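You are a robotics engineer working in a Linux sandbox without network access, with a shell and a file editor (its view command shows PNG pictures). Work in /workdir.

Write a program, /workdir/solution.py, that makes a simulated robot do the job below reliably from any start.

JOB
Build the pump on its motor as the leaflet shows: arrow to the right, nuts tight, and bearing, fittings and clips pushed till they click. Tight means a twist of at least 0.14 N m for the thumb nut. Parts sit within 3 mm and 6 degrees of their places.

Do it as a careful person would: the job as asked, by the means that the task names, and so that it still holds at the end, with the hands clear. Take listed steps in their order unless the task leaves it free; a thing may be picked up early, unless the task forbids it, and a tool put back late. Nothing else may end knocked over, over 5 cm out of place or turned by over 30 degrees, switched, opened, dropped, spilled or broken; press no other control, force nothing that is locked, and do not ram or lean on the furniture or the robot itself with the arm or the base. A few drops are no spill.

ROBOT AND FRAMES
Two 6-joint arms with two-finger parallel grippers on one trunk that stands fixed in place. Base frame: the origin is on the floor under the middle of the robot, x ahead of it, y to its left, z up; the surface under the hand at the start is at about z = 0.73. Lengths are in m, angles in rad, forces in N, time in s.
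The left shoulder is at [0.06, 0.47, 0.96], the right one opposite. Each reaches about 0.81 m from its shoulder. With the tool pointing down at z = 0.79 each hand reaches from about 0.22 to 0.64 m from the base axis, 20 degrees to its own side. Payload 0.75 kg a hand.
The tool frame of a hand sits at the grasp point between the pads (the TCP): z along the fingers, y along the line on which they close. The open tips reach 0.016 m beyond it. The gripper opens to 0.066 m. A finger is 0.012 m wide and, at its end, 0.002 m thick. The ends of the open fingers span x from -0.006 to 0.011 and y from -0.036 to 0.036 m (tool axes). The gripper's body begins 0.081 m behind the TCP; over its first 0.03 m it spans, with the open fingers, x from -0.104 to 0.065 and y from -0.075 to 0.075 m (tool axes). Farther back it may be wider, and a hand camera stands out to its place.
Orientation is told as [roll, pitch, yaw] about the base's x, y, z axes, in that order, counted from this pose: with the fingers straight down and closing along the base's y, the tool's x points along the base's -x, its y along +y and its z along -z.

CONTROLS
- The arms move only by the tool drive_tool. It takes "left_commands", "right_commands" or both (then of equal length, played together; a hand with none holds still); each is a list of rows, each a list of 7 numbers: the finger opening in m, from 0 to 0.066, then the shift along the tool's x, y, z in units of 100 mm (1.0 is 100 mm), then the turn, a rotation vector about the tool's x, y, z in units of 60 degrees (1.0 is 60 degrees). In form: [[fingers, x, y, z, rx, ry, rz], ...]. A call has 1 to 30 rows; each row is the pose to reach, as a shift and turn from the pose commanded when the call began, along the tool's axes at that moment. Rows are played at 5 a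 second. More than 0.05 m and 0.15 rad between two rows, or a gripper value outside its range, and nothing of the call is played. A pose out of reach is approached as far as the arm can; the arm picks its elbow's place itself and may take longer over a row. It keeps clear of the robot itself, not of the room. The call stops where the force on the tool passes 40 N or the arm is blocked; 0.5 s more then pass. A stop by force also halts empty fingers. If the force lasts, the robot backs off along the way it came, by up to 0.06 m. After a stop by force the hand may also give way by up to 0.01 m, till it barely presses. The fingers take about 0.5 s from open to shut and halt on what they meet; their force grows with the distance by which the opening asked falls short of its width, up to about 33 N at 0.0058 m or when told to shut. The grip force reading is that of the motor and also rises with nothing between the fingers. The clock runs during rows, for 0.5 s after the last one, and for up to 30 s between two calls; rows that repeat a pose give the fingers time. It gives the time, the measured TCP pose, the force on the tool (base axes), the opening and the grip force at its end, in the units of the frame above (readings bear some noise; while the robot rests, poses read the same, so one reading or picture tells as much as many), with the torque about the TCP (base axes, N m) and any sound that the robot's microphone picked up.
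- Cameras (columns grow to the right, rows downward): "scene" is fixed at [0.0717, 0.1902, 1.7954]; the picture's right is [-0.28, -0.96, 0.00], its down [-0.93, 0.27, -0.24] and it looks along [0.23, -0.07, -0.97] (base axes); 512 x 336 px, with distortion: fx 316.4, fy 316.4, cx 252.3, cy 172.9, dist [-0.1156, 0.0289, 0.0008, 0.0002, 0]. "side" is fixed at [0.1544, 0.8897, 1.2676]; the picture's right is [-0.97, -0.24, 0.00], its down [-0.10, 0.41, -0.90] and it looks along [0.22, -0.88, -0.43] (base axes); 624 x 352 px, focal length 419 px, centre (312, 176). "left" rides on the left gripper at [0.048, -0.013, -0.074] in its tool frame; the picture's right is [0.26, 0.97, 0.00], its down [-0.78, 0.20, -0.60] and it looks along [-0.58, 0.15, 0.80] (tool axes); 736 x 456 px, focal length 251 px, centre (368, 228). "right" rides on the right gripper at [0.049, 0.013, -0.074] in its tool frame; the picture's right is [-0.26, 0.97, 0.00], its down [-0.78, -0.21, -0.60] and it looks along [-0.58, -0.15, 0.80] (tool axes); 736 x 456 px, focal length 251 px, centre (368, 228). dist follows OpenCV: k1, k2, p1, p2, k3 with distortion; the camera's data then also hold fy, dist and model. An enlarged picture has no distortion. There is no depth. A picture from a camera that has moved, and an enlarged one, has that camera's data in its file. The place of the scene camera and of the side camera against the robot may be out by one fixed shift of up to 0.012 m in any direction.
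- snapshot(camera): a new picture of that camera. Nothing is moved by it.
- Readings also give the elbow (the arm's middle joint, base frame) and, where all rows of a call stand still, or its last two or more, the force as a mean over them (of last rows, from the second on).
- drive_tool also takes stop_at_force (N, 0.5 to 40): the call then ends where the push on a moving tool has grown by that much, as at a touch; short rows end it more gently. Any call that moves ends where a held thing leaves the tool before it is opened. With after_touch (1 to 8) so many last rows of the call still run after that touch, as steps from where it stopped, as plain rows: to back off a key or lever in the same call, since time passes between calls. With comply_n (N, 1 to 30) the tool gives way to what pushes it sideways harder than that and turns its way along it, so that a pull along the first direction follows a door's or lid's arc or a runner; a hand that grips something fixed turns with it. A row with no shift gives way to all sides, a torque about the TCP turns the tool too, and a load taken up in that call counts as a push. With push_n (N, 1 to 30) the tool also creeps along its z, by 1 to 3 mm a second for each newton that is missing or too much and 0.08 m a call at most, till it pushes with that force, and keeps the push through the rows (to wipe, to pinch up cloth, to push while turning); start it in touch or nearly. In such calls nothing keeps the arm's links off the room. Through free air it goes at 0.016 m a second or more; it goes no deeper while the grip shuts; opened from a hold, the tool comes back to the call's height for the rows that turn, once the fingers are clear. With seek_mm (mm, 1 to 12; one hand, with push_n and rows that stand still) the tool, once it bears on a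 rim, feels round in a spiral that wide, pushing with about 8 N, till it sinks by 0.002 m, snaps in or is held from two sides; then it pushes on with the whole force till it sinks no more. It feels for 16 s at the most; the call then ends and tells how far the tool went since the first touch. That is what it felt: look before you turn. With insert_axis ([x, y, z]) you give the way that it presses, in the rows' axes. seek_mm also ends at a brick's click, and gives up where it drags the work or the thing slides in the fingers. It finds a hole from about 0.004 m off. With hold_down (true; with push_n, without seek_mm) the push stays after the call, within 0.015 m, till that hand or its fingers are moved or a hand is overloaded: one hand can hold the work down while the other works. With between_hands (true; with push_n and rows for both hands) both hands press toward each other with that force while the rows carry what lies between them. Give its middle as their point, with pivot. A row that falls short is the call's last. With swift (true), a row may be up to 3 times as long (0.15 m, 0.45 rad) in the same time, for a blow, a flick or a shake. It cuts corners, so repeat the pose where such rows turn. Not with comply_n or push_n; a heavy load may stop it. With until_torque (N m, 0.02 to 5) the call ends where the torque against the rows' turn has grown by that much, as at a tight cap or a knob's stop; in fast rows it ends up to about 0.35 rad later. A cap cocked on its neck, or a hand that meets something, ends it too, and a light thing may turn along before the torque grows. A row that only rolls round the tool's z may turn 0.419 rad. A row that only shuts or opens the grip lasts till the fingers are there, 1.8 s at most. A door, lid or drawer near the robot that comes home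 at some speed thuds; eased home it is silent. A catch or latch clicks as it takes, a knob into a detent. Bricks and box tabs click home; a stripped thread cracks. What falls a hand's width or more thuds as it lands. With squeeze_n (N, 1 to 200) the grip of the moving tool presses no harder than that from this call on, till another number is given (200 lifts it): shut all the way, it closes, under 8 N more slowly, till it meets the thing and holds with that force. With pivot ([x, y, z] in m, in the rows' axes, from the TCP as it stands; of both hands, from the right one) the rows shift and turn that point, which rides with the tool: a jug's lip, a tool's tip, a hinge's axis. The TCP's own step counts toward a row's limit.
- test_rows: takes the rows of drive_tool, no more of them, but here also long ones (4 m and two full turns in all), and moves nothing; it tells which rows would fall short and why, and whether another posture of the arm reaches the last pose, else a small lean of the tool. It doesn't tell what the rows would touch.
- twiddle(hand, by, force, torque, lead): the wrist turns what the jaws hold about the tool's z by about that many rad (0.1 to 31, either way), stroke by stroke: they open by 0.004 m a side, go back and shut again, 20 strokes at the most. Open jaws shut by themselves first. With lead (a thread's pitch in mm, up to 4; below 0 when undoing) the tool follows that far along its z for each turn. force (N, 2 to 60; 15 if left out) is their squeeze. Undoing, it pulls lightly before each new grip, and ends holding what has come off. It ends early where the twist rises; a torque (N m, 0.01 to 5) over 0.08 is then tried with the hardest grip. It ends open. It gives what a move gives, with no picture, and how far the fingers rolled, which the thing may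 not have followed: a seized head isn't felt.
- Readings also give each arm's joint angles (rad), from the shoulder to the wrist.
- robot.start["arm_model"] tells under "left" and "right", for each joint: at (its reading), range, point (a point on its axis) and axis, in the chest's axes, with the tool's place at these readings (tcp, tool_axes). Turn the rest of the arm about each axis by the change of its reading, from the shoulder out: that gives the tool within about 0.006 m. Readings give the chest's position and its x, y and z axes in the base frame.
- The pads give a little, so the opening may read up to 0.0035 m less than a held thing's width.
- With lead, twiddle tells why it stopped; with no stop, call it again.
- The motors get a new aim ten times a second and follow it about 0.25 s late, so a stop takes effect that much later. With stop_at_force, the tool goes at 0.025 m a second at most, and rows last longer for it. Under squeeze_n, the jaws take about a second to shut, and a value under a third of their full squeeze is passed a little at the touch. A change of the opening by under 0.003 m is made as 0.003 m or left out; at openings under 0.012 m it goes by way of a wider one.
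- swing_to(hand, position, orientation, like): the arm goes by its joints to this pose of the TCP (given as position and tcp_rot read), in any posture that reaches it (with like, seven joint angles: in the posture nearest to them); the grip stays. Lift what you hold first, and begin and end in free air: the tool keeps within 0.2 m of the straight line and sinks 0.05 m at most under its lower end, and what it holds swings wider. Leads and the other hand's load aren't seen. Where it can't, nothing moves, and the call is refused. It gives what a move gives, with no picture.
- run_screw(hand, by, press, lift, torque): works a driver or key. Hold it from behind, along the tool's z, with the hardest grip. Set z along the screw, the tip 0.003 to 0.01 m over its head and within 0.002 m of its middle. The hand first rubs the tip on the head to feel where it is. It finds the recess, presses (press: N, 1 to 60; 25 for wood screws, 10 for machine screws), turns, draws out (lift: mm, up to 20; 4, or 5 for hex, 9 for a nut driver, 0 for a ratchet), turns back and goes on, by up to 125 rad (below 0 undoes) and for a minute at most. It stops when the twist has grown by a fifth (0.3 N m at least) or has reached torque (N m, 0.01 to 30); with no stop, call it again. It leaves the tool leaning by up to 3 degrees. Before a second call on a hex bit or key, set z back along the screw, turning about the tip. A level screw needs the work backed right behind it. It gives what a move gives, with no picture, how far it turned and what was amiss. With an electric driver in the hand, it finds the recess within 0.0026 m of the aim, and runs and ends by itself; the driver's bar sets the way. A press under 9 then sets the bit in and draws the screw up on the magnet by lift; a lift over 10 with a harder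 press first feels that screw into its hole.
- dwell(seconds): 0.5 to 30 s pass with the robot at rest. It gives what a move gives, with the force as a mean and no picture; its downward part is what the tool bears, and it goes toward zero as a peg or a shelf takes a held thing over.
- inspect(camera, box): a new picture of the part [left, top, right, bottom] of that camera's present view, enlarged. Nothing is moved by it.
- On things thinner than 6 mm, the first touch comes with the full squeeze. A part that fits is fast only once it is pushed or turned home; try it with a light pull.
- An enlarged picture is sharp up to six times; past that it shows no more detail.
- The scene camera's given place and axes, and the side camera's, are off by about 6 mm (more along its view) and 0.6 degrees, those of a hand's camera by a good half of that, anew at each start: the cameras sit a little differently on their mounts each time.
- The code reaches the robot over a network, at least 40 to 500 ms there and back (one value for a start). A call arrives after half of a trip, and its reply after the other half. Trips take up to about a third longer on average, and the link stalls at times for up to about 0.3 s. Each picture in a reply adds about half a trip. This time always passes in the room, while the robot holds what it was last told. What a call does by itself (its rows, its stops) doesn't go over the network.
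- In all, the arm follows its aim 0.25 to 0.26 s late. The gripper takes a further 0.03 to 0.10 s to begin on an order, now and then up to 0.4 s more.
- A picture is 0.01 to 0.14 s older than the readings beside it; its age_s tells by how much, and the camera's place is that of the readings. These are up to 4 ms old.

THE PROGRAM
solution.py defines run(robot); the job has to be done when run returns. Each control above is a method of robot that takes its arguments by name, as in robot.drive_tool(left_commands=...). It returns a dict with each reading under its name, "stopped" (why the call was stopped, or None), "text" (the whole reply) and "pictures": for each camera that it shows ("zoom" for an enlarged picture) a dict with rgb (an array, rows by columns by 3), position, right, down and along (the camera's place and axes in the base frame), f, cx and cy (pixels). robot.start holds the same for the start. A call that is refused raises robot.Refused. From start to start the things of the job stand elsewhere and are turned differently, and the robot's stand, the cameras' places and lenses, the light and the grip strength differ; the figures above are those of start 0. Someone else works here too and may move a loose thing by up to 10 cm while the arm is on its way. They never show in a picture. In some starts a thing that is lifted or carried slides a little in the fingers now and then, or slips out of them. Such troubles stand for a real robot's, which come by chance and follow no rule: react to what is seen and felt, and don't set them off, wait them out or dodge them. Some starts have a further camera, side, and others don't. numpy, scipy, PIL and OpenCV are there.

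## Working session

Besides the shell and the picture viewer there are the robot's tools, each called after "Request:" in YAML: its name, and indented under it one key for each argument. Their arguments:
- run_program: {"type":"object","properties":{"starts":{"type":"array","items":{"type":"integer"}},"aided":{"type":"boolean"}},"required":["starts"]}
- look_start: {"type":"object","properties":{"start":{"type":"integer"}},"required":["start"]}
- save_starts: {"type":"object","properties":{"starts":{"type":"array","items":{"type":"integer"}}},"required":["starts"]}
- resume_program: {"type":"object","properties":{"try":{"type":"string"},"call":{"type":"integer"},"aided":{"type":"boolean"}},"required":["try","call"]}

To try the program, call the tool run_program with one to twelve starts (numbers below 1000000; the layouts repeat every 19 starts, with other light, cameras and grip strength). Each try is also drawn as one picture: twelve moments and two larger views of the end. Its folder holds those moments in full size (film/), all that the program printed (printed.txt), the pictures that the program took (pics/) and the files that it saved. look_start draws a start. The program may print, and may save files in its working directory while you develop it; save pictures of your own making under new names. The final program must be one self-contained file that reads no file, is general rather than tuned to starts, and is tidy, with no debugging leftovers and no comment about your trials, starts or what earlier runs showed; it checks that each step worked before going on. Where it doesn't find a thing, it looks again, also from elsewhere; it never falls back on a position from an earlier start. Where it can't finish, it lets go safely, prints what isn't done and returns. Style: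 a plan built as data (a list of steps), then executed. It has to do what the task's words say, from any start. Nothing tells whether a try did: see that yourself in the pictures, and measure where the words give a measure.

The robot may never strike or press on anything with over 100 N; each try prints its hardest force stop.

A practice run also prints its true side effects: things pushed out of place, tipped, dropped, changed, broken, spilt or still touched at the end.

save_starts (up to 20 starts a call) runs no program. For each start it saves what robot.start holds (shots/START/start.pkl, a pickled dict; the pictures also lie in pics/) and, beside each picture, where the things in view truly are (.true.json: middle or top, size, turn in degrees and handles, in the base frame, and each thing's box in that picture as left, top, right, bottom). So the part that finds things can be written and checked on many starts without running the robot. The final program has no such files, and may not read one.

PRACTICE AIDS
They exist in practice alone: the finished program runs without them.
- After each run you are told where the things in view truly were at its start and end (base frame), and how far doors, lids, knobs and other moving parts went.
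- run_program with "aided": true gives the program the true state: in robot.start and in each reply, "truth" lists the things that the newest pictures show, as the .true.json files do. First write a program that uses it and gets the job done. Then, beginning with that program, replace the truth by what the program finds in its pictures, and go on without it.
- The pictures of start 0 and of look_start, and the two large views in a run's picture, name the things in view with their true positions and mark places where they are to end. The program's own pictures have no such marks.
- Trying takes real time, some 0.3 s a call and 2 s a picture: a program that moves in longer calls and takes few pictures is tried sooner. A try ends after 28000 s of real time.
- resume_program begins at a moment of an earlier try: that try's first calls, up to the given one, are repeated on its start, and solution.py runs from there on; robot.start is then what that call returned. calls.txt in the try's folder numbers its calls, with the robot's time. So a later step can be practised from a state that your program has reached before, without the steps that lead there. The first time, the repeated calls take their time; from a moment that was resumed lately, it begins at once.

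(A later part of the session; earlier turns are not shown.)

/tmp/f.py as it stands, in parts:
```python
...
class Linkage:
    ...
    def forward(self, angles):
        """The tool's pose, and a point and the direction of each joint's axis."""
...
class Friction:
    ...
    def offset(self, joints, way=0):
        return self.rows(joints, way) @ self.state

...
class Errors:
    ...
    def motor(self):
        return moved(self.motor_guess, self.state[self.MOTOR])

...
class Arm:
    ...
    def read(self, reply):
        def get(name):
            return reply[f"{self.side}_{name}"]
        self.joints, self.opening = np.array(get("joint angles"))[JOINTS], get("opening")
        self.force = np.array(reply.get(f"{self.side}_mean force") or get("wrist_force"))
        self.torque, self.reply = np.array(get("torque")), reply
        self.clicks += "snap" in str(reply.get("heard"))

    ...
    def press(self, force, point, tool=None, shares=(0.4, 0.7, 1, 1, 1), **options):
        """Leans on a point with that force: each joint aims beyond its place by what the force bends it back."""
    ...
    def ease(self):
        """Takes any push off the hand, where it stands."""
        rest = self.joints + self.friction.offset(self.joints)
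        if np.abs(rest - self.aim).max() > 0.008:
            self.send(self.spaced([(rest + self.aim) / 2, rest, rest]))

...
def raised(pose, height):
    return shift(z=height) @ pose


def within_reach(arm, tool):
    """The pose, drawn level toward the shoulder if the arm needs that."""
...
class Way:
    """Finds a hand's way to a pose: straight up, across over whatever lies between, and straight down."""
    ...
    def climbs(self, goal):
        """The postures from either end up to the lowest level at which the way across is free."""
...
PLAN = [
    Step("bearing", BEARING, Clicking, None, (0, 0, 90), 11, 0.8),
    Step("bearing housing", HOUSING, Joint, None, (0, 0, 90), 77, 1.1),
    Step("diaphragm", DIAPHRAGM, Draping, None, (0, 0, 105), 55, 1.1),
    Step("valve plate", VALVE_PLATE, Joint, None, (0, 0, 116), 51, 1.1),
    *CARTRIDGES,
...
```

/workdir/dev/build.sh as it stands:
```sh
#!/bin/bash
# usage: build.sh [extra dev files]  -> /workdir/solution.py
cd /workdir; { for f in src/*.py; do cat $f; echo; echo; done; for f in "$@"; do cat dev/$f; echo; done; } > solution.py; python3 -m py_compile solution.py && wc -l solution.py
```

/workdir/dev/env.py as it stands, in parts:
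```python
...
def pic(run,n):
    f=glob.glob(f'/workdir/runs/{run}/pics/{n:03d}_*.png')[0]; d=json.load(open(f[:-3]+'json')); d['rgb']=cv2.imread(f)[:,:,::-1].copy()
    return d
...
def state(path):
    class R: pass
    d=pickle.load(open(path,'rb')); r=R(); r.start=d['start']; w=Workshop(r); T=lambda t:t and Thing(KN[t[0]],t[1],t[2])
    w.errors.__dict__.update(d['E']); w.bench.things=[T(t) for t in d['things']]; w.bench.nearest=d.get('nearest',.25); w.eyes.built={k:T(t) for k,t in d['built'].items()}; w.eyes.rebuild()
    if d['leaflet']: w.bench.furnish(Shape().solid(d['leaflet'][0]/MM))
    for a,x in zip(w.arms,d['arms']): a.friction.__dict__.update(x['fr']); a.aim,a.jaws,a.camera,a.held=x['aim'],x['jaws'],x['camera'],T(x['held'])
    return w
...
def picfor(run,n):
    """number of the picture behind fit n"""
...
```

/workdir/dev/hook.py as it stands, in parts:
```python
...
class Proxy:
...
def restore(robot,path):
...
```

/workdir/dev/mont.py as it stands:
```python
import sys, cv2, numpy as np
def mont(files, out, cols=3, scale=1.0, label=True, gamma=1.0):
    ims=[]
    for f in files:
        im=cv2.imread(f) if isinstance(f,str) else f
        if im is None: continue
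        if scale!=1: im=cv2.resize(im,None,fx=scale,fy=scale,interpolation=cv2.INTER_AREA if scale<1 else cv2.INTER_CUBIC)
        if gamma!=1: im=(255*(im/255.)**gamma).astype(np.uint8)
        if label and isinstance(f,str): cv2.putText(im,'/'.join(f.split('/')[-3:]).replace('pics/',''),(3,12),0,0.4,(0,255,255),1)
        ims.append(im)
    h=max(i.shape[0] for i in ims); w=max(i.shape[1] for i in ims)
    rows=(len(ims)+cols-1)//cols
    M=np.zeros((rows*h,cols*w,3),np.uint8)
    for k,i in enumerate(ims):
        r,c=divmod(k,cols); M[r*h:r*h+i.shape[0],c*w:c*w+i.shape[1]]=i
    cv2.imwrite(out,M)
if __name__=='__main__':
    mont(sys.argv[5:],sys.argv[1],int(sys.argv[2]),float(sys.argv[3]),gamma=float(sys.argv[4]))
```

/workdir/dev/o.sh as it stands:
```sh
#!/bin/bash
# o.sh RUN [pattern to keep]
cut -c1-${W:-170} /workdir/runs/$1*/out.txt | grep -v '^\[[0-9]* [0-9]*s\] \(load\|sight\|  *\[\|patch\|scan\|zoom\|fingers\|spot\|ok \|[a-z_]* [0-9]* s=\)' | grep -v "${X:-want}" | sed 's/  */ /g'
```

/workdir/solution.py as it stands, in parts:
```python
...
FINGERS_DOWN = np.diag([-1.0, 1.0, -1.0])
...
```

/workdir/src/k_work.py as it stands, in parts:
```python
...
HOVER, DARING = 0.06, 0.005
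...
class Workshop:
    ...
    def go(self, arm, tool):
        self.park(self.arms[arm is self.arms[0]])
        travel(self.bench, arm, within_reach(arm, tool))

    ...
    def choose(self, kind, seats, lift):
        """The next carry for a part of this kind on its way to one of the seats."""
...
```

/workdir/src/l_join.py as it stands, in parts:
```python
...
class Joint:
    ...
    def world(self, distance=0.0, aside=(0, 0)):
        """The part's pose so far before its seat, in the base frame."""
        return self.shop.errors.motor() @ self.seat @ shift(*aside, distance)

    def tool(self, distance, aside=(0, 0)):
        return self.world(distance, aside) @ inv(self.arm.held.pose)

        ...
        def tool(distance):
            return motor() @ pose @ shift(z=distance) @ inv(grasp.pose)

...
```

```bash
cd /workdir; python3 - <<'E'
import json,glob
for f in glob.glob('shots/14/pics/*scene*.true.json'):
    for t in json.load(open(f))['things']: print(t['name'],t['centre'],t.get('yaw'))
E
for s in 19 21 22 25 27 30 32 36; do grep -h -B3 -A3 "'snap'" runs/051_start$s/out.txt | grep -v "sight\|load" | head -0; X='want\|mark\|twist\|BEND' W=200 dev/o.sh 051_start$s | awk '/STEP fitting 1/{p=1} /STEP clip 1/{p=0} p' | grep -A1 -B1 snap | cut -c1-150; done
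```

```text
bearing housing [0.304, 0.292, 0.741] 95.0
pump diaphragm [0.48, 0.481, 0.735] 15.0
valve plate [0.243, 0.58, 0.736] 82.0
valve cartridge [0.369, 0.295, 0.739] -27.0
valve cartridge [0.225, 0.369, 0.739] 4.0
valve cartridge [0.32, 0.218, 0.739] 101.0
valve cartridge [0.327, 0.141, 0.739] -161.0
pump cover [0.557, 0.021, 0.745] -175.0
drive bearing [0.232, 0.484, 0.737] -19.0
thumb nut [0.273, 0.124, 0.737] -36.0
thumb nut [0.245, -0.003, 0.737] 169.0
thumb nut [0.391, 0.104, 0.737] 130.0
thumb nut [0.442, 0.09, 0.737] 34.0
port fitting [0.353, 0.62, 0.742] 88.0
port clip [0.445, 0.027, 0.737] 93.0
port fitting [0.395, -0.123, 0.742] 92.0
[1503 3660s] J [ 0.1 1.2 0. 0. -0.1 0. ] F [ 2. -13. -3.] [([0.46, -0.058, 0.874], 0.0, 90)]
[1504 3668s] ROBOT drive_tool None [('heard', 'snap')]
[1508 3678s] CHECK fitting 1 [ 1.21 -0.78 -0.71 0.32 0.06 0.15]
--
[1541 3771s] J [-0.2 -0.5 1.1 -0.5 0.2 -0. ] F [ 2. 16. -1.] [([0.461, 0.058, 0.874], -3.0, 90), ([0.46, -0.057, 0.874], -1.0, 90)]
[1542 3780s] ROBOT drive_tool None [('heard', 'snap')]
[1546 3789s] CHECK fitting 2 [-0.58 -0.02 0.32 -0.28 0.18 -0. ]
[1009 2565s] J [-0.5 -0.5 0.6 0. -0.6 0. ] F [ -1. -19. 1.] [([0.458, 0.093, 0.874], -1.0, 90)]
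[1010 2573s] ROBOT drive_tool None [('heard', 'snap')]
[1014 2583s] CHECK fitting 1 [ 0.38 -0.09 0.21 -0.1 -1.02 0. ]
--
[1048 2653s] J [-0.4 0.9 6. -1.4 0.1 0.6] F [-2. 9. 2.] [([0.459, 0.094, 0.874], 0.0, 90), ([0.46, 0.215, 0.874], 4.0, 88)]
[1049 2660s] ROBOT drive_tool None [('heard', 'snap')]
[1053 2670s] CHECK fitting 2 [-0.55 0.35 0.27 0.18 0.31 -0.39]
[1185 2802s] J [-0. 0.9 0.8 -0.1 0.1 -0.2] F [ 3. -12. -7.] [([0.41, -0.058, 0.874], 0.0, 90)]
[1186 2808s] ROBOT drive_tool None [('heard', 'snap')]
[1190 2818s] CHECK fitting 1 [ 0.41 -0.42 0.39 -0.06 0.2 0.02]
--
[1226 2909s] J [ 0. 0.6 1.1 0.1 -0.2 0.3] F [ 0. 15. -5.] [([0.409, 0.058, 0.874], -179.0, 90), ([0.41, -0.057, 0.874], 0.0, 90)]
[1227 2920s] ROBOT drive_tool None [('heard', 'snap')]
[1231 2933s] CHECK fitting 2 [-0.46 0.23 0.28 -0.06 -0.41 -0.14]
[1239 2554s] J [-0.5 1.2 0.3 1.5 -0.1 -0.2] F [ -2. -18. -6.] [([0.461, -0.109, 0.875], -3.0, 88)]
[1240 2560s] ROBOT drive_tool None [('heard', 'snap')]
[1244 2568s] CHECK fitting 1 [ 0.56 -0.18 0.3 -0.06 0.5 0.01]
--
[1278 2656s] J [0.1 1.2 0.2 0.5 0. 0.3] F [-4. 19. -3.] [([0.46, 0.008, 0.874], -179.0, 90), ([0.461, -0.108, 0.874], 0.0, 90)]
[1279 2663s] ROBOT drive_tool None [('heard', 'snap')]
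[1283 2672s] CHECK fitting 2 [-0.48 -0.38 0.25 0.46 -0.02 0.78]
[1069 2824s] J [-0.3 -1. 0.9 0.2 -0. -0. ] F [ 1. -17. 5.] [([0.411, 0.041, 0.873], -1.0, 90)]
[1070 2831s] ROBOT drive_tool None [('heard', 'snap')]
[1074 2841s] CHECK fitting 1 [ 0.22 -0.03 0.19 -0.16 -0.69 0.05]
--
[1124 2980s] J [ 0.2 0.2 1. 0.7 -0.3 0.1] F [ 1. 16. -2.] [([0.411, 0.042, 0.874], 0.0, 90), ([0.411, 0.157, 0.874], 179.0, 89)]
[1125 2989s] ROBOT drive_tool None [('heard', 'snap')]
[1129 3002s] CHECK fitting 2 [-0.86 0.51 -0.5 -0.15 -0.29 0.15]
[1115 2559s] J [-0.5 1.3 -0.2 0.2 0. -0.1] F [ 0. -15. -3.] [([0.409, -0.158, 0.874], -1.0, 90)]
[1116 2565s] ROBOT drive_tool None [('heard', 'snap')]
[1120 2574s] CHECK fitting 1 [ 0.92 -0.59 -0.36 0.11 0.27 -0.2 ]
--
[1217 2792s] pushed 16 [ 0.32 13.93 -1.01] [-1.43 -4.46 -6.33]
[1218 2798s] ROBOT drive_tool None [('heard', 'snap')]
[1218 2798s] read [-1.04 -5.68 -7.31]
[1334 2953s] J [-0.3 1.1 0.9 0.3 0. -0.1] F [ -1. -16. -4.] [([0.461, -0.109, 0.874], -1.0, 89)]
[1335 2961s] ROBOT drive_tool None [('heard', 'snap')]
[1339 2971s] CHECK fitting 1 [ 0.35 -0.27 0.54 -0.12 0.52 -0. ]
--
[1375 3062s] J [-0.3 0.7 0.7 4.4 -0.3 0.9] F [-1. 22. -9.] [([0.46, 0.007, 0.876], -175.0, 86), ([0.461, -0.108, 0.874], 1.0, 90)]
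[1376 3069s] ROBOT drive_tool None [('heard', 'snap')]
[1380 3077s] CHECK fitting 2 [-0.63 -0.16 0.41 0.3 -0.3 0.87]
[1226 2725s] J [-0.3 0.8 0.9 0.2 0. 0. ] F [ 1. -14. -5.] [([0.461, -0.108, 0.874], 0.0, 90)]
[1227 2731s] ROBOT drive_tool None [('heard', 'snap')]
[1231 2739s] CHECK fitting 1 [ 0.46 -0.05 0.4 -0.41 0.81 -0.09]
--
[1266 2807s] J [-0.2 1.1 0.5 0.5 -0.5 0.4] F [-2. 16. -2.] [([0.459, 0.008, 0.874], -2.0, 90), ([0.461, -0.107, 0.874], 1.0, 90)]
[1267 2814s] ROBOT drive_tool None [('heard', 'snap')]
[1271 2823s] CHECK fitting 2 [-0.71 -0.5 0.22 0.94 0.03 0.5 ]
```

```bash
cd /workdir; ls runs/051_start33/fits | awk -F_ '{n=$1+0} {print}' | grep -n "setback" | head -20; grep -n "^\[113[59] \|^\[116[26] " runs/051_start33/out.txt | cut -c1-150
```

```text
127:0127_side_setback.jpg
282:0282_side_setback.jpg
298:0298_side_setback.jpg
579:0579_side_setback.jpg
594:0594_side_setback.jpg
610:0610_side_setback.jpg
625:0625_side_setback.jpg
641:0641_side_setback.jpg
657:0657_side_setback.jpg
675:0675_side_setback.jpg
691:0691_side_setback.jpg
709:0709_side_setback.jpg
725:0725_side_setback.jpg
1266:[1135 2633s] load 563 s=0.67 z=0.4 n=124 [25.8  -0.57  7.67]
1267:[1135 2633s] sight 564 s=0.84 z=2.1 n=195 [409.57 204.65 733.46]
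1268:[1135 2633s]    J [-0.7  0.3 -1.2  0.3  0.4  0.1] F [ -2.  25. -10.] [([0.409, 0.143, 0.874], 0.0, 90), ([0.41, 0.258, 0.874], 1.0, 89)]
1269:[1139 2642s] sight 565 s=0.82 z=0.8 n=184 [408.42 205.43 732.51]
1270:[1139 2642s] sight 566 s=0.74 z=0.6 n=198 [408.04 235.93 875.25]
1271:[1139 2642s]    CHECK fitting 2 [-0.41  0.41 -0.11  0.08  0.38  0.21]
1272:[1139 2643s]    PUSH left -22.5 0.0175
1300:[1162 2709s] sight 576 s=0.90 z=1.1 n=104 [409.43 205.41 732.53]
1301:[1162 2709s]    pushed 28 [-0.07 25.42 -1.13] [ 2.11 -1.31 -3.95]
1302:[1162 2709s]    BEND [116.  -3.  -1.  16.  19.   1.] tau [ 8.81 -0.46 -0.48  1.31  1.92  0.04] F [-0.1 25.4 -1.1] [ 0.1  -0.02 -0.04]
1305:[1166 2723s] sight 577 s=0.92 z=0.8 n=125 [409.73 205.86 732.93]
1306:[1166 2723s] sight 578 s=0.67 z=0.8 n=249 [407.65 237.76 874.78]
1307:[1166 2723s]    CHECK fitting 2 [-0.99  0.38  1.7  -0.16 -0.2  -0.18]
1308:[1166 2723s] SETBACK the fitting 2 doesn't click
```

```bash
cd /workdir; f=runs/051_start33/fits; python3 dev/mont.py dev/m.png 2 1.0 1.0 $f/0563_* $f/0566_* $f/0578_* $f/0579_*
```

```text
(no output)
```

View /workdir/dev/m.png

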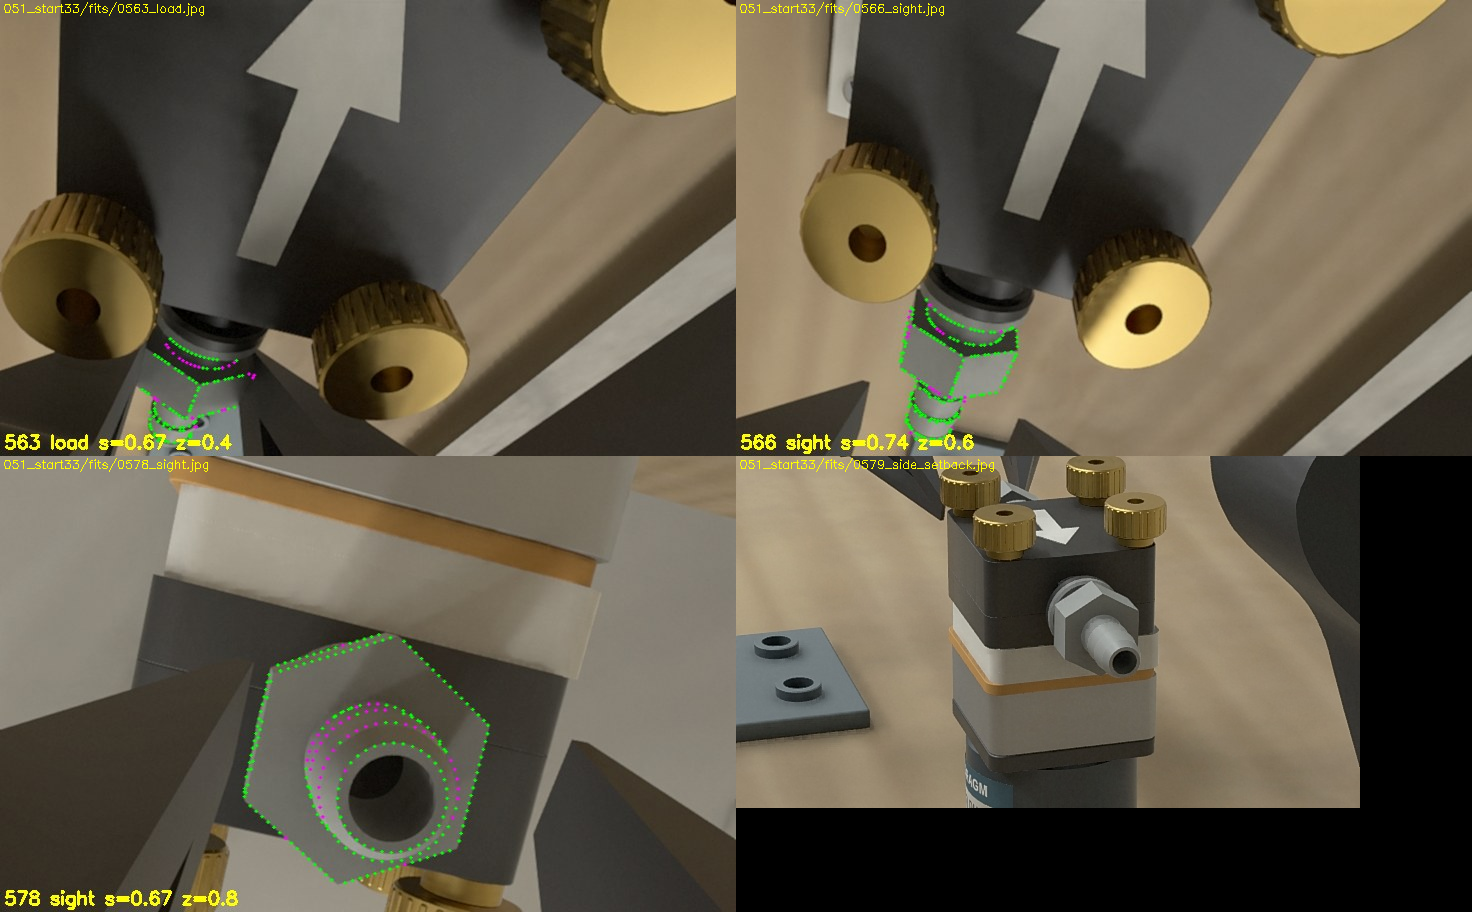

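```bash
cd /workdir; cp solution.py dev/last_dev.py; cat > dev/x_t.py <<'E'
def run(robot):
    r=robot.dwell(seconds=.5)
    lk=None
    rr=r['left_tcp_rot']; R=Rotation.from_euler('xyz',rr).as_matrix()@FINGERS_DOWN
    for k in range(12):
        d=R.T@np.array([0,.006,0])*10
        r=robot.drive_tool(left_commands=[[0,*map(float,d),0,0,0]]*3)
        t=robot.snapshot(camera='left')
        print(k,r['left_position'],r.get('left_mean force') or r['left_wrist_force'],r['stopped'],r.get('heard'),[x['centre'] for x in t.get('truth',[]) if 'fitting' in x['name']])
    print(r['text']); print(t.keys())
E
dev/build.sh hook.py x_a.py x_t.py
```

```text
2503 solution.py
```

Request:
resume_program:
  try: "051_start33"
  call: 1135
  aided: true

```text
start 33: the program ran to its end; ended at 2180 s after 25 calls; force stops 0; side effects: quad barb right is still touched; picture: runs/052_start33/film.png
truly, at the start (base frame, m): bearing housing middle [0.304, 0.292, 0.741], turned 95.0 degrees; pump diaphragm middle [0.48, 0.481, 0.735], turned 15.0 degrees; valve plate middle [0.243, 0.58, 0.736], turned 82.0 degrees; valve cartridge middle [0.369, 0.295, 0.739], turned -27.0 degrees; valve cartridge middle [0.225, 0.369, 0.739], turned 4.0 degrees; valve cartridge middle [0.32, 0.218, 0.739], turned 101.0 degrees; valve cartridge middle [0.327, 0.141, 0.739], turned -161.0 degrees; pump cover middle [0.557, 0.021, 0.745], turned -175.0 degrees; drive bearing middle [0.232, 0.484, 0.737], turned -19.0 degrees; thumb nut middle [0.273, 0.124, 0.737], turned -36.0 degrees; thumb nut middle [0.245, -0.003, 0.737], turned 169.0 degrees; thumb nut middle [0.391, 0.104, 0.737], turned 130.0 degrees; thumb nut middle [0.442, 0.09, 0.737], turned 34.0 degrees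; port fitting middle [0.353, 0.62, 0.742], turned 88.0 degrees; port clip middle [0.445, 0.027, 0.737], turned 93.0 degrees; port fitting middle [0.395, -0.123, 0.742], turned 92.0 degrees
truly, at the end (base frame, m): bearing housing middle [0.41, 0.201, 0.833], turned 0.0 degrees; pump diaphragm middle [0.409, 0.2, 0.842], turned 0.0 degrees; valve plate middle [0.411, 0.2, 0.854], turned -90.0 degrees; valve cartridge middle [0.427, 0.199, 0.861], turned -5.0 degrees; valve cartridge middle [0.394, 0.2, 0.862], turned 77.0 degrees; valve cartridge middle [0.411, 0.184, 0.861], turned 68.0 degrees; valve cartridge middle [0.41, 0.216, 0.861], turned 106.0 degrees; pump cover middle [0.409, 0.2, 0.875], turned -90.0 degrees; drive bearing middle [0.41, 0.2, 0.829], turned -152.0 degrees; thumb nut middle [0.432, 0.178, 0.897], turned 38.0 degrees; thumb nut middle [0.432, 0.222, 0.897], turned 85.0 degrees; thumb nut middle [0.388, 0.178, 0.897], turned -130.0 degrees; thumb nut middle [0.388, 0.222, 0.897], turned 119.0 degrees; port fitting middle [0.409, 0.143, 0.874], turned 0.0 degrees; port clip middle [0.445, 0.027, 0.737], turned 93.0 degrees; port fitting middle [0.41, 0.258, 0.874], turned 0.0 degrees
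0 [0.4087, 0.2474, 0.8899] [0.33, 21.52, -6.05] None None [[0.409, 0.143, 0.874], [0.41, 0.258, 0.874]]
1 [0.4085, 0.2475, 0.89] [2.7, 17.67, -4.14] None None [[0.409, 0.143, 0.874], [0.41, 0.258, 0.874]]
2 [0.4083, 0.2477, 0.8901] [5.24, 14.14, -4.49] None None [[0.409, 0.143, 0.874], [0.41, 0.258, 0.874]]
3 [0.4082, 0.2478, 0.8903] [7.9, 10.56, -6.33] None None [[0.409, 0.143, 0.874], [0.41, 0.258, 0.874]]
4 [0.4082, 0.248, 0.8904] [9.92, 6.67, -6.53] None None [[0.409, 0.143, 0.874], [0.41, 0.258, 0.874]]
5 [0.4079, 0.2481, 0.8906] [12.91, 2.86, -8.44] None None [[0.409, 0.143, 0.874], [0.41, 0.258, 0.874]]
6 [0.4077, 0.2483, 0.8909] [16.31, -0.86, -10.06] None None [[0.409, 0.143, 0.874], [0.41, 0.258, 0.874]]
7 [0.4075, 0.2486, 0.891] [18.39, -4.65, -11.73] None None [[0.409, 0.143, 0.874], [0.41, 0.258, 0.874]]
8 [0.4074, 0.2489, 0.8911] [19.24, -7.71, -11.71] None None [[0.409, 0.143, 0.874], [0.41, 0.258, 0.874]]
9 [0.4071, 0.2491, 0.8916] [20.75, -10.77, -11.38] None None [[0.409, 0.143, 0.874], [0.41, 0.258, 0.874]]
10 [0.407, 0.2495, 0.8917] [22.26, -13.96, -13.23] None None [[0.409, 0.143, 0.874], [0.41, 0.258, 0.874]]
11 [0.4069, 0.2503, 0.8917] [23.31, -17.66, -13.79] None None [[0.409, 0.143, 0.874], [0.41, 0.258, 0.874]]
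clock: 2179.4
left_position: [0.4069, 0.2503, 0.8917]
left_tcp_rot: [-0.097, -0.115, 1.505]
left_wrist_force: [23.6, -17.5, -14.5]
left_mean force: [23.31, -17.66, -13.79]
left_torque: [-0.08, 0.15, 0.38]
left_opening: 0.0234
left_finger_force: 33.2
left_joint angles: [0.637, 0.284, 0.0, 1.778, -0.169, 1.063, 2.217]
left_elbow: [0.1741, 0.3859, 1.2312]
right_position: [0.2725, -0.4721, 1.0618]
right_tcp_rot: [0.004, 0.037, -0.005]
right_wrist_force: [0.5, -0.2, 0.5]
right_mean force: [-0.17, 0.06, 0.25]
right_torque: [0.01, 0.01, 0.0]
right_opening: 0.0659
right_finger_force: 0.0
right_joint angles: [-0.012, -0.461, 0.0, 2.011, 0.002, 1.63, -0.009]
right_elbow: [-0.0201, -0.4688, 1.2549]
left joints allow a turn about the tool's z of: [5.236, -0.873]
chest position: [0.0005, -0.0001, 0.96]
chest axes: [[1.0, 0.0, -0.0007], [0.0, 1.0, 0.0003], [0.0007, -0.0003, 1.0]]
dict_keys(['stopped', 'text', 'taken', 'truth', 'pictures'])
```

```bash
cd /workdir; cat > dev/x_t.py <<'E'
def run(robot):
    r=robot.dwell(seconds=3); print('dwell',r.get('heard'),r['left_mean force'],r['clock'])
    P=Proxy(robot); w,_=restore(P,'/workdir/runs/051_start33/state_setback4.pkl'); a=w.arms[0]; a.read(r); a.jaws=0
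    bend={2157:[85,-17,-23,50,-30,-1],2159:[100,-21,-23,61,-39,-5],2155:[70,-17,-20,41,-24,1]}
    k=min(bend,key=lambda t:abs(t+3.7-r['clock'])); print(k)
    a.aim=a.joints+a.friction.offset(a.joints)+np.array(bend[k])/1000
    a.ease()
    for f in (0,3,6,9):
        a.press(f*Y+1e-6,a.tool()[:3,3]); t=robot.snapshot(camera='left')
        print(f,a.force,a.tool()[:3,3],[x['centre'] for x in t.get('truth',[]) if 'fitting' in x['name']])
E
dev/build.sh hook.py x_a.py x_t.py
```

```text
2503 solution.py
```

Request:
resume_program:
  try: "051_start33"
  call: 1132
  aided: true

```text
start 33: the program ran to its end; ended at 2171 s after 10 calls; force stops 0; side effects: quad barb right is still touched; picture: runs/053_start33/film.png
truly, at the start (base frame, m): bearing housing middle [0.304, 0.292, 0.741], turned 95.0 degrees; pump diaphragm middle [0.48, 0.481, 0.735], turned 15.0 degrees; valve plate middle [0.243, 0.58, 0.736], turned 82.0 degrees; valve cartridge middle [0.369, 0.295, 0.739], turned -27.0 degrees; valve cartridge middle [0.225, 0.369, 0.739], turned 4.0 degrees; valve cartridge middle [0.32, 0.218, 0.739], turned 101.0 degrees; valve cartridge middle [0.327, 0.141, 0.739], turned -161.0 degrees; pump cover middle [0.557, 0.021, 0.745], turned -175.0 degrees; drive bearing middle [0.232, 0.484, 0.737], turned -19.0 degrees; thumb nut middle [0.273, 0.124, 0.737], turned -36.0 degrees; thumb nut middle [0.245, -0.003, 0.737], turned 169.0 degrees; thumb nut middle [0.391, 0.104, 0.737], turned 130.0 degrees; thumb nut middle [0.442, 0.09, 0.737], turned 34.0 degrees; port fitting middle [0.353, 0.62, 0.742], turned 88.0 degrees; port clip middle [0.445, 0.027, 0.737], turned 93.0 degrees; port fitting middle [0.395, -0.123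, 0.742], turned 92.0 degrees
truly, at the end (base frame, m): bearing housing middle [0.41, 0.201, 0.833], turned 0.0 degrees; pump diaphragm middle [0.409, 0.2, 0.842], turned 0.0 degrees; valve plate middle [0.411, 0.2, 0.854], turned -90.0 degrees; valve cartridge middle [0.427, 0.199, 0.861], turned -5.0 degrees; valve cartridge middle [0.394, 0.2, 0.862], turned 77.0 degrees; valve cartridge middle [0.411, 0.184, 0.861], turned 68.0 degrees; valve cartridge middle [0.41, 0.216, 0.861], turned 106.0 degrees; pump cover middle [0.409, 0.201, 0.875], turned -90.0 degrees; drive bearing middle [0.41, 0.2, 0.829], turned -152.0 degrees; thumb nut middle [0.432, 0.178, 0.897], turned 38.0 degrees; thumb nut middle [0.432, 0.222, 0.897], turned 85.0 degrees; thumb nut middle [0.388, 0.178, 0.897], turned -130.0 degrees; thumb nut middle [0.388, 0.222, 0.897], turned 119.0 degrees; port fitting middle [0.409, 0.143, 0.874], turned 0.0 degrees; port clip middle [0.445, 0.027, 0.737], turned 93.0 degrees; port fitting middle [0.41, 0.258, 0.874], turned 0.0 degrees
dwell snap [-2.17, 21.32, -8.01] 2161.5
2157
0 [ 0.79 -0.99 -5.04] [0.41 0.26 0.89] [[0.409, 0.143, 0.874], [0.41, 0.258, 0.874]]
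3 [ 3.41 -6.07  1.51] [0.41 0.26 0.89] [[0.409, 0.143, 0.874], [0.41, 0.258, 0.874]]
6 [ 1.92 -7.78  0.83] [0.41 0.26 0.89] [[0.409, 0.143, 0.874], [0.41, 0.258, 0.874]]
9 [  2.58 -10.98   1.97] [0.41 0.26 0.89] [[0.409, 0.143, 0.874], [0.41, 0.258, 0.874]]
```

```bash
cd /workdir; X='want\|mark\|BEND' W=210 dev/o.sh 051_start23 | awk '/^\[152[0-9] /{p=1} p' | head -90
```

```text
[1529 3225s] twist 6.23 0.063 [-5.8 -7.6 3. ] [([0.488, -0.022, 0.897], -68.0, 0), ([0.532, -0.022, 0.897], -169.0, 0), ([0.488, 0.022, 0.897], 139.0, 0), ([0.532, 0.022, 0.897], -52.0, 0)]
[1530 3231s] twist 6.31 -0.065 [-20.7 -19.8 8. ] [([0.488, -0.022, 0.897], -68.0, 0), ([0.532, -0.022, 0.897], -169.0, 0), ([0.488, 0.022, 0.897], 139.0, 0), ([0.532, 0.022, 0.897], -52.0, 0)]
[1531 3237s] ROBOT drive_tool stopped in row 5 (right hand): the held thing left the tool; the commanded pose is now the measured one []
[1531 3237s] twist 6.39 -0.029 [-3.2 -0.8 0.6] [([0.488, -0.022, 0.897], -68.0, 0), ([0.532, -0.022, 0.897], -169.0, 0), ([0.488, 0.022, 0.897], 139.0, 0), ([0.532, 0.022, 0.897], -52.0, 0)]
[1533 3249s] ROBOT drive_tool stopped in row 9 (right hand): the force on the tool passed its limit at 48 N (the readings are from after the stop); the commanded pose is now the measured one []
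[1533 3249s] SETBACK the hand was stopped beside the thumb nut 4
[1534 3250s] SAVED setback3 call 1534 clock None
[1534 3250s] STROKES right 42.0 16
[1541 3271s] twist 6.47 0.029 [1.5 1.8 3.3] [([0.488, -0.022, 0.897], -68.0, 0), ([0.532, -0.022, 0.897], -169.0, 0), ([0.488, 0.022, 0.897], 139.0, 0), ([0.532, 0.022, 0.897], -52.0, 0)]
[1542 3276s] twist 6.54 -0.04 [3.5 3.5 0.9] [([0.488, -0.022, 0.897], -68.0, 0), ([0.532, -0.022, 0.897], -170.0, 0), ([0.488, 0.022, 0.897], 139.0, 0), ([0.532, 0.022, 0.897], -52.0, 0)]
[1543 3281s] twist 6.62 0.063 [ 1.8 1.7 -4.7] [([0.488, -0.022, 0.897], -68.0, 0), ([0.532, -0.022, 0.897], -170.0, 0), ([0.488, 0.022, 0.897], 139.0, 0), ([0.532, 0.022, 0.897], -52.0, 0)]
[1544 3287s] twist 6.68 0.345 [ 1.3 -1.3 -3.3] [([0.488, -0.022, 0.897], -68.0, 0), ([0.532, -0.022, 0.897], -170.0, 0), ([0.488, 0.022, 0.897], 139.0, 0), ([0.532, 0.022, 0.897], -52.0, 0)]
[1551 3303s] twist 6.76 0.021 [-1. 0.2 1.9] [([0.488, -0.022, 0.897], -68.0, 0), ([0.532, -0.022, 0.897], -170.0, 0), ([0.488, 0.022, 0.897], 139.0, 0), ([0.532, 0.022, 0.897], -52.0, 0)]
[1552 3312s] twist 6.84 0.029 [ 0. 1.4 -1.9] [([0.488, -0.022, 0.897], -68.0, 0), ([0.532, -0.022, 0.897], -170.0, 0), ([0.488, 0.022, 0.897], 139.0, 0), ([0.532, 0.022, 0.897], -52.0, 0)]
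[1553 3317s] twist 6.91 0.091 [ 1.6 0.4 -0.3] [([0.488, -0.022, 0.897], -67.0, 0), ([0.532, -0.022, 0.897], -171.0, 0), ([0.488, 0.022, 0.897], 139.0, 0), ([0.532, 0.022, 0.897], -52.0, 0)]
[1554 3322s] twist 6.97 0.424 [ 2.2 0.7 -0.2] [([0.488, -0.022, 0.897], -67.0, 0), ([0.532, -0.022, 0.897], -171.0, 0), ([0.488, 0.022, 0.897], 139.0, 0), ([0.532, 0.022, 0.897], -52.0, 0)]
[1557 3327s] TIGHT [0.34 0.42] 6.97222222222222
[1558 3328s] CHECK thumb nut 4 [-0.56 1.64 -0.71 0.09 0.02 0. ]
[1559 3328s] SAVED thumb_nut_4 call 1559 clock None
[1559 3328s] STEP fitting 1
[1559 3329s] LEG fitting right -90 True 0.97 [ 424.21 -183.01 744.35] 0.0
[1567 3335s] miss [ 12.09 -119.25 222.54]
[1570 3338s] miss [ 9.83 -111.89 199.03]
[1570 3338s] SETBACK the fingers don't get round the fitting
[1571 3338s] SAVED setback4 call 1571 clock None
[1572 3338s] LEG fitting right 90 True 1.14 [ 424.17 -182.34 742.35] 0.0
[1582 3349s] SETBACK the fitting isn't where it was
[1583 3349s] SAVED setback5 call 1583 clock None
[1584 3350s] LEG fitting left 98 True 1.94 [388.53 408.68 744.53] 0.0
[1591 3357s] miss [ 3.35 -11.26 23.31]
[1593 3359s] miss [-0.17 1.02 0.92]
[1594 3360s] grip 0.0227 33.4
[1596 3362s] held [ 0.17 -1.17 -0.88 0.24 0.56 -0.1 ] [-0. -0.19 0. 0.42 0.65 -0.21]
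[1601 3379s] J [-3.2 -2.3 24.4 -0.2 -0. -0.1] F [-0. 1. -0.] [([0.509, -0.081, 0.872], 178.0, 89)]
[1603 3381s] J [ 1.8 0.3 26.5 -1. 0.2 0.1] F [ 0. -0. 0.] [([0.509, -0.083, 0.877], 177.0, 89)]
[1605 3383s] J [-0.2 0.9 15. 1.1 -0. -0.3] F [-1. 3. -0.] [([0.509, -0.072, 0.876], 179.0, 90)]
[1607 3386s] J [-0.4 -0.3 16.6 -0.4 -0.1 0.1] F [ 1. -3. -1.] [([0.509, -0.074, 0.875], 177.0, 89)]
[1609 3391s] J [-0.8 1.2 8.7 -0.9 -0.2 0.1] F [ 4. -5. -3.] [([0.508, -0.066, 0.875], 176.0, 89)]
[1611 3399s] J [-1.1 2. 8.8 -5.3 0.2 0.2] F [ 5. -7. -2.] [([0.506, -0.066, 0.876], 168.0, 86)]
[1613 3404s] J [-0.3 -0.6 14.6 -0.6 -0. 0.1] F [0. 2. 0.] [([0.509, -0.072, 0.875], 177.0, 89)]
[1615 3411s] J [-0.2 2. 8.7 -0.9 0.1 -0.2] F [ 2. -2. -3.] [([0.508, -0.066, 0.876], 175.0, 88)]
[1617 3419s] J [-0.9 1.6 8.3 -2.1 -0.1 -0.1] F [ 1. -2. -5.] [([0.508, -0.066, 0.875], 174.0, 88)]
[1619 3428s] J [-1.3 3.4 7.7 -5.3 0. 0.1] F [ 2. -3. -3.] [([0.505, -0.066, 0.877], 163.0, 85)]
[1619 3428s] SETBACK out of reach
[1620 3429s] SAVED setback6 call 1620 clock None
[1622 3435s] SETBACK out of reach
[1623 3436s] SAVED setback7 call 1623 clock None
[1624 3439s] SETBACK out of reach
[1625 3439s] SAVED setback8 call 1625 clock None
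[1626 3443s] SETBACK out of reach
[1627 3443s] SAVED setback9 call 1627 clock None
[1628 3447s] SETBACK out of reach
[1629 3447s] SAVED setback10 call 1629 clock None
[1630 3450s] SETBACK out of reach
[1631 3451s] SAVED setback11 call 1631 clock None
[1632 3459s] SETBACK out of reach
[1633 3459s] SAVED setback12 call 1633 clock None
[1634 3465s] SETBACK out of reach
[1635 3466s] SAVED setback13 call 1635 clock None
[1635 3466s] FAILED out of reach
[1638 3482s] ROBOT drive_tool stopped in row 10 (right hand): the force on the tool passed its limit at 63 N (the readings are from after the stop); the commanded pose is now the measured one []
[1638 3482s] SETBACK the right arm was stopped on its way
[1639 3483s] SAVED setback14 call 1639 clock None
[1640 3486s] ROBOT drive_tool stopped in row 11 (right hand): the force on the tool passed its limit at 46 N (the readings are from after the stop); the commanded pose is now the measured one []
[1640 3486s] SETBACK the right arm was stopped on its way
[1641 3487s] SAVED setback15 call 1641 clock None
[1642 3488s] ROBOT drive_tool stopped in row 5 (right hand): the force on the tool passed its limit at 44 N (the readings are from after the stop); the commanded pose is now the measured one []
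[1642 3488s] SETBACK the right arm was stopped on its way
[1643 3489s] SAVED setback16 call 1643 clock None
```

```bash
cd /workdir; grep -n "^\[15\(2[0-9]\|3[0-4]\|59\|6[0-9]\|7[0-9]\|8[0-4]\) " runs/051_start23/out.txt | cut -c1-170; ls runs/051_start23/film | head -20; python3 - <<'E'
exec(open('/workdir/dev/env.py').read())
for k in (3,4,5,6,13,14):
    d=pickle.load(open(f'/workdir/runs/051_start23/state_setback{k}.pkl','rb'))
    print(k,d['calls'],[a['aim'] for a in d['arms']], d['arms'][1]['fr']['state'][:12])
w=state('/workdir/runs/051_start23/state_setback4.pkl'); print(w.arms[1].linkage.limits)
E
```

```text
1346:[1522 3211s] sight 604 s=0.51 z=1.4 n=697 [516.08   0.12 732.74]
1347:[1524 3213s] sight 605 s=0.48 z=1.7 n=558 [515.15   0.28 732.61]
1348:[1526 3215s] sight 606 s=0.49 z=2.0 n=569 [515.07   0.04 731.95]
1349:[1529 3225s]    twist 6.23 0.063 [-5.8 -7.6  3. ] [([0.488, -0.022, 0.897], -68.0, 0), ([0.532, -0.022, 0.897], -169.0, 0), ([0.488, 0.022, 0.897], 139.0, 0), ([0.53
1350:[1530 3231s]    twist 6.31 -0.065 [-20.7 -19.8   8. ] [([0.488, -0.022, 0.897], -68.0, 0), ([0.532, -0.022, 0.897], -169.0, 0), ([0.488, 0.022, 0.897], 139.0, 0), ([
1351:[1531 3237s]    ROBOT drive_tool stopped in row 5 (right hand): the held thing left the tool; the commanded pose is now the measured one []
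1352:[1531 3237s]    twist 6.39 -0.029 [-3.2 -0.8  0.6] [([0.488, -0.022, 0.897], -68.0, 0), ([0.532, -0.022, 0.897], -169.0, 0), ([0.488, 0.022, 0.897], 139.0, 0), ([0.5
1353:[1533 3249s]    ROBOT drive_tool stopped in row 9 (right hand): the force on the tool passed its limit at 48 N (the readings are from after the stop); the commanded 
1354:[1533 3249s] SETBACK the hand was stopped beside the thumb nut 4
1355:[1534 3250s] zoom 607 setback
1356:[1534 3250s] SAVED setback3 call 1534 clock None
1357:[1534 3250s]    STROKES right 42.0 16
1374:[1559 3328s] zoom 614 done
1375:[1559 3328s] SAVED thumb_nut_4 call 1559 clock None
1376:[1559 3328s] STEP fitting 1
1377:[1559 3329s] LEG fitting right -90 True 0.97 [ 424.21 -183.01  744.35] 0.0
1378:[1563 3333s] scan 615 [ 4.58  0.17 -0.28]
1379:[1564 3334s] sight 616 s=0.76 z=1.1 n=325 [ 411.63 -158.27  743.11]
1380:[1567 3335s] sight 617 s=0.77 z=0.5 n=340 [ 411.23 -158.01  742.26]
1381:[1567 3335s]    miss [  12.09 -119.25  222.54]
1382:[1570 3338s] sight 618 s=0.76 z=1.0 n=354 [ 411.2  -158.66  742.98]
1383:[1570 3338s]    miss [   9.83 -111.89  199.03]
1384:[1570 3338s] SETBACK the fingers don't get round the fitting
1385:[1571 3338s] zoom 619 setback
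1386:[1571 3338s] SAVED setback4 call 1571 clock None
1387:[1572 3338s] LEG fitting right 90 True 1.14 [ 424.17 -182.34  742.35] 0.0
1388:[1576 3341s] scan 620 [ 4.54  0.17 -0.28]
1389:[1577 3341s] sight 621 s=0.75 z=0.9 n=314 [ 411.94 -157.82  742.84]
1390:[1582 3349s] sight 622 s=0.00 z=0.0 n=0 [ 411.7 -158.1  742. ]
1391:[1582 3349s] sight 623 s=0.00 z=0.0 n=0 [ 411.7 -158.1  742. ]
1392:[1582 3349s] SETBACK the fitting isn't where it was
1393:[1583 3349s] zoom 624 setback
1394:[1583 3349s] SAVED setback5 call 1583 clock None
1395:[1584 3350s] LEG fitting left 98 True 1.94 [388.53 408.68 744.53] 0.0
00_0s.png
01_63s.png
02_152s.png
03_246s.png
04_383s.png
05_596s.png
06_911s.png
07_1123s.png
08_1382s.png
09_1701s.png
10_2326s.png
11_2631s.png
3 1534 [array([ 0.009, -0.46 ,  1.987, -0.021,  1.61 , -0.013]), array([ 0.763,  0.607,  1.246,  0.191,  0.595, -0.297])] [ 0.     0.     0.     0.     0.     0.     0.004 -0.006  0.002  0.002  0.002  0.003]
4 1571 [array([ 0.009, -0.46 ,  1.987, -0.021,  1.61 , -0.013]), array([ 0.646,  1.291,  0.894, -0.067,  1.376, -1.388])] [ 0.007  0.021  0.018  0.078  0.064 -0.162  0.006  0.328  0.005  0.074 -0.455  0.153]
5 1583 [array([ 0.009, -0.46 ,  1.987, -0.021,  1.61 , -0.013]), array([ 0.78 ,  1.606,  0.696, -0.059,  1.375,  2.752])] [-0.04  -0.031  0.055 -0.1    0.095  0.252 -0.046  0.731 -0.515 -0.211  0.214  1.17 ]
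6 1620 [array([ 1.103,  1.028,  0.741, -1.145,  1.023, -0.032]), array([ 0.473, -1.026,  3.209, -0.309,  1.092,  2.259])] [-0.103 -0.064  0.24   0.13  -0.244  0.58  -0.247 -1.62   1.412 -0.37  -0.498  0.973]
13 1635 [array([ 1.116,  1.025,  0.741, -1.143,  1.007, -0.035]), array([ 0.044, -0.733,  2.963, -0.368,  0.94 ,  1.559])] [-0.103 -0.064  0.24   0.13  -0.244  0.58  -0.247 -1.62   1.412 -0.37  -0.498  0.973]
14 1639 [array([ 1.116,  1.025,  0.741, -1.143,  1.007, -0.035]), array([-0.067, -0.855,  2.729, -0.549,  0.766,  0.83 ])] [ 0.     0.     0.     0.     0.     0.    -0.247 -1.62   1.412 -0.37  -0.498  0.973]
[[-3.054  3.054]
 [-1.815  1.222]
 [ 0.035  3.107]
 [-3.054  3.054]
 [-1.833  2.199]
 [-3.054  3.054]]
```

```bash
cd /workdir; python3 - <<'E'
exec(open('/workdir/dev/env.py').read())
run='051_start23'
for n in (612,615,616,617,618,620,621,622):
    p=picfor(run,n); d=pic(run,p); print(n,p,np.round(d['position'],3),np.round(d['along'],2))
w=state('/workdir/runs/051_start23/state_thumb_nut_4.pkl'); a=w.arms[1]; print(a.aim,a.friction.state,a.friction.anchor)
w=state('/workdir/runs/051_start23/state_setback4.pkl'); a=w.arms[1]; print(a.linkage.forward(a.aim)[0])
E
sed -n '1555,1585p' runs/051_start23/calls.txt | tr '\n' ';'; f=runs/051_start23/fits; python3 dev/mont.py dev/m.png 2 0.9 1.0 $f/0607_* $f/0614_* $f/0619_* $f/0624_*
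```

```text
612 1629 [ 0.525 -0.111  0.96 ] [ 0.07  0.96 -0.27]
615 131 [0.432 0.128 0.82 ] [-0.11 -0.95 -0.3 ]
616 1635 [ 0.452 -0.215  1.093] [-0.43  0.41 -0.81]
617 1638 [ 0.452 -0.215  1.084] [-0.43  0.41 -0.81]
618 1641 [ 0.448 -0.218  1.061] [-0.42  0.41 -0.81]
620 131 [0.432 0.128 0.82 ] [-0.11 -0.95 -0.3 ]
621 1648 [ 0.456 -0.214  1.101] [-0.39  0.43 -0.81]
622 1653 [ 0.283 -0.214  0.946] [ 0.33 -0.48 -0.81]
[ 0.585  0.946  0.557  0.621  1.303 -1.131] [ 0.    -0.     0.001  0.003 -0.007 -0.006  0.     0.004 -0.01   0.002 -0.     0.007  0.003  0.002  0.005  0.002  0.002  0.003  0.264  0.238  0.625  0.194  0.   ] [ 0.505 -0.019  0.916]
[[ 0.488 -0.825 -0.286  0.442]
 [-0.863 -0.409 -0.296 -0.198]
 [ 0.127  0.391 -0.911  0.631]
 [ 0.     0.     0.     1.   ]]
1555 2513.0 s drive_tool;1556 2517.2 s drive_tool;1557 2519.4 s drive_tool;1558 2519.4 s inspect;1559 2519.7 s inspect;1560 2523.8 s drive_tool;1561 2524.5 s drive_tool;1562 2525.7 s drive_tool;1563 2525.7 s snapshot;1564 2526.1 s inspect;1565 2527.0 s drive_tool;1566 2528.7 s drive_tool;1567 2528.8 s inspect;1568 2529.7 s drive_tool;1569 2532.1 s drive_tool;1570 2532.1 s inspect;1571 2532.3 s inspect;1572 2533.3 s drive_tool;1573 2534.2 s drive_tool;1574 2535.2 s drive_tool;1575 2536.3 s drive_tool;1576 2536.4 s snapshot;1577 2536.7 s inspect;1578 2537.7 s drive_tool;1579 2544.2 s drive_tool;1580 2550.8 s drive_tool;1581 2552.8 s drive_tool;1582 2552.8 s inspect;1583 2553.0 s inspect;1584 2554.6 s drive_tool;1585 2556.6 s drive_tool;
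```

View /workdir/dev/m.png

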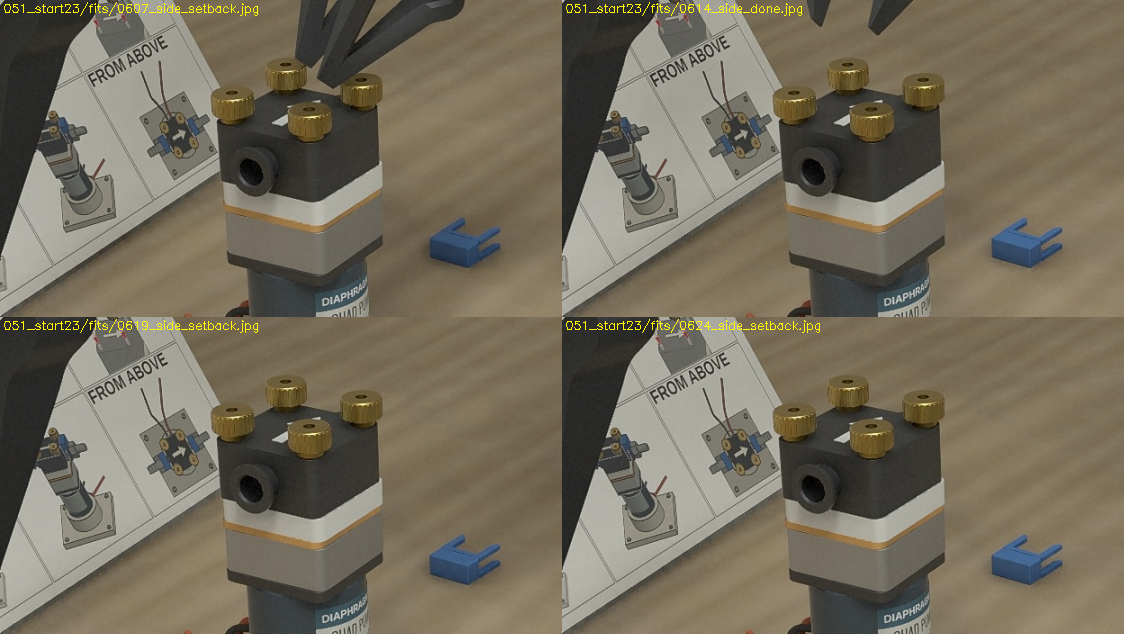

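```bash
cd /workdir; cat > dev/x_t.py <<'E'
def run(robot):
    P=Proxy(robot); w,_=restore(P,'/workdir/runs/051_start23/state_thumb_nut_4.pkl'); a=w.arms[1]
    orig=robot.drive_tool
    class R:
        def __getattr__(s,n): return getattr(robot,n)
        def drive_tool(s,**k):
            r=orig(**k); rows=k.get('right_commands'); print(len(rows)); print(np.round(rows,2)); print('\n'.join(l for l in r['text'].split('\n') if not l.startswith(('left','chest')))); return r
    P._r=R()
    j=PLAN[20].joint(w,PLAN[20]); leg=w.choose(j.kind,w.errors.motor()@j.places,j.world()[:3,2]*j.lead)
    print(a.joints,a.aim); way=Way(w.bench,a); up,down=way.climbs(within_reach(a,raised(leg.pick,HOVER))); print(np.array(up)); print(np.array(down))
    w.go(a,raised(leg.pick,HOVER)); print(a.joints,a.aim,a.friction.state)
E
dev/build.sh hook.py x_a.py x_t.py
```

```text
2504 solution.py
```

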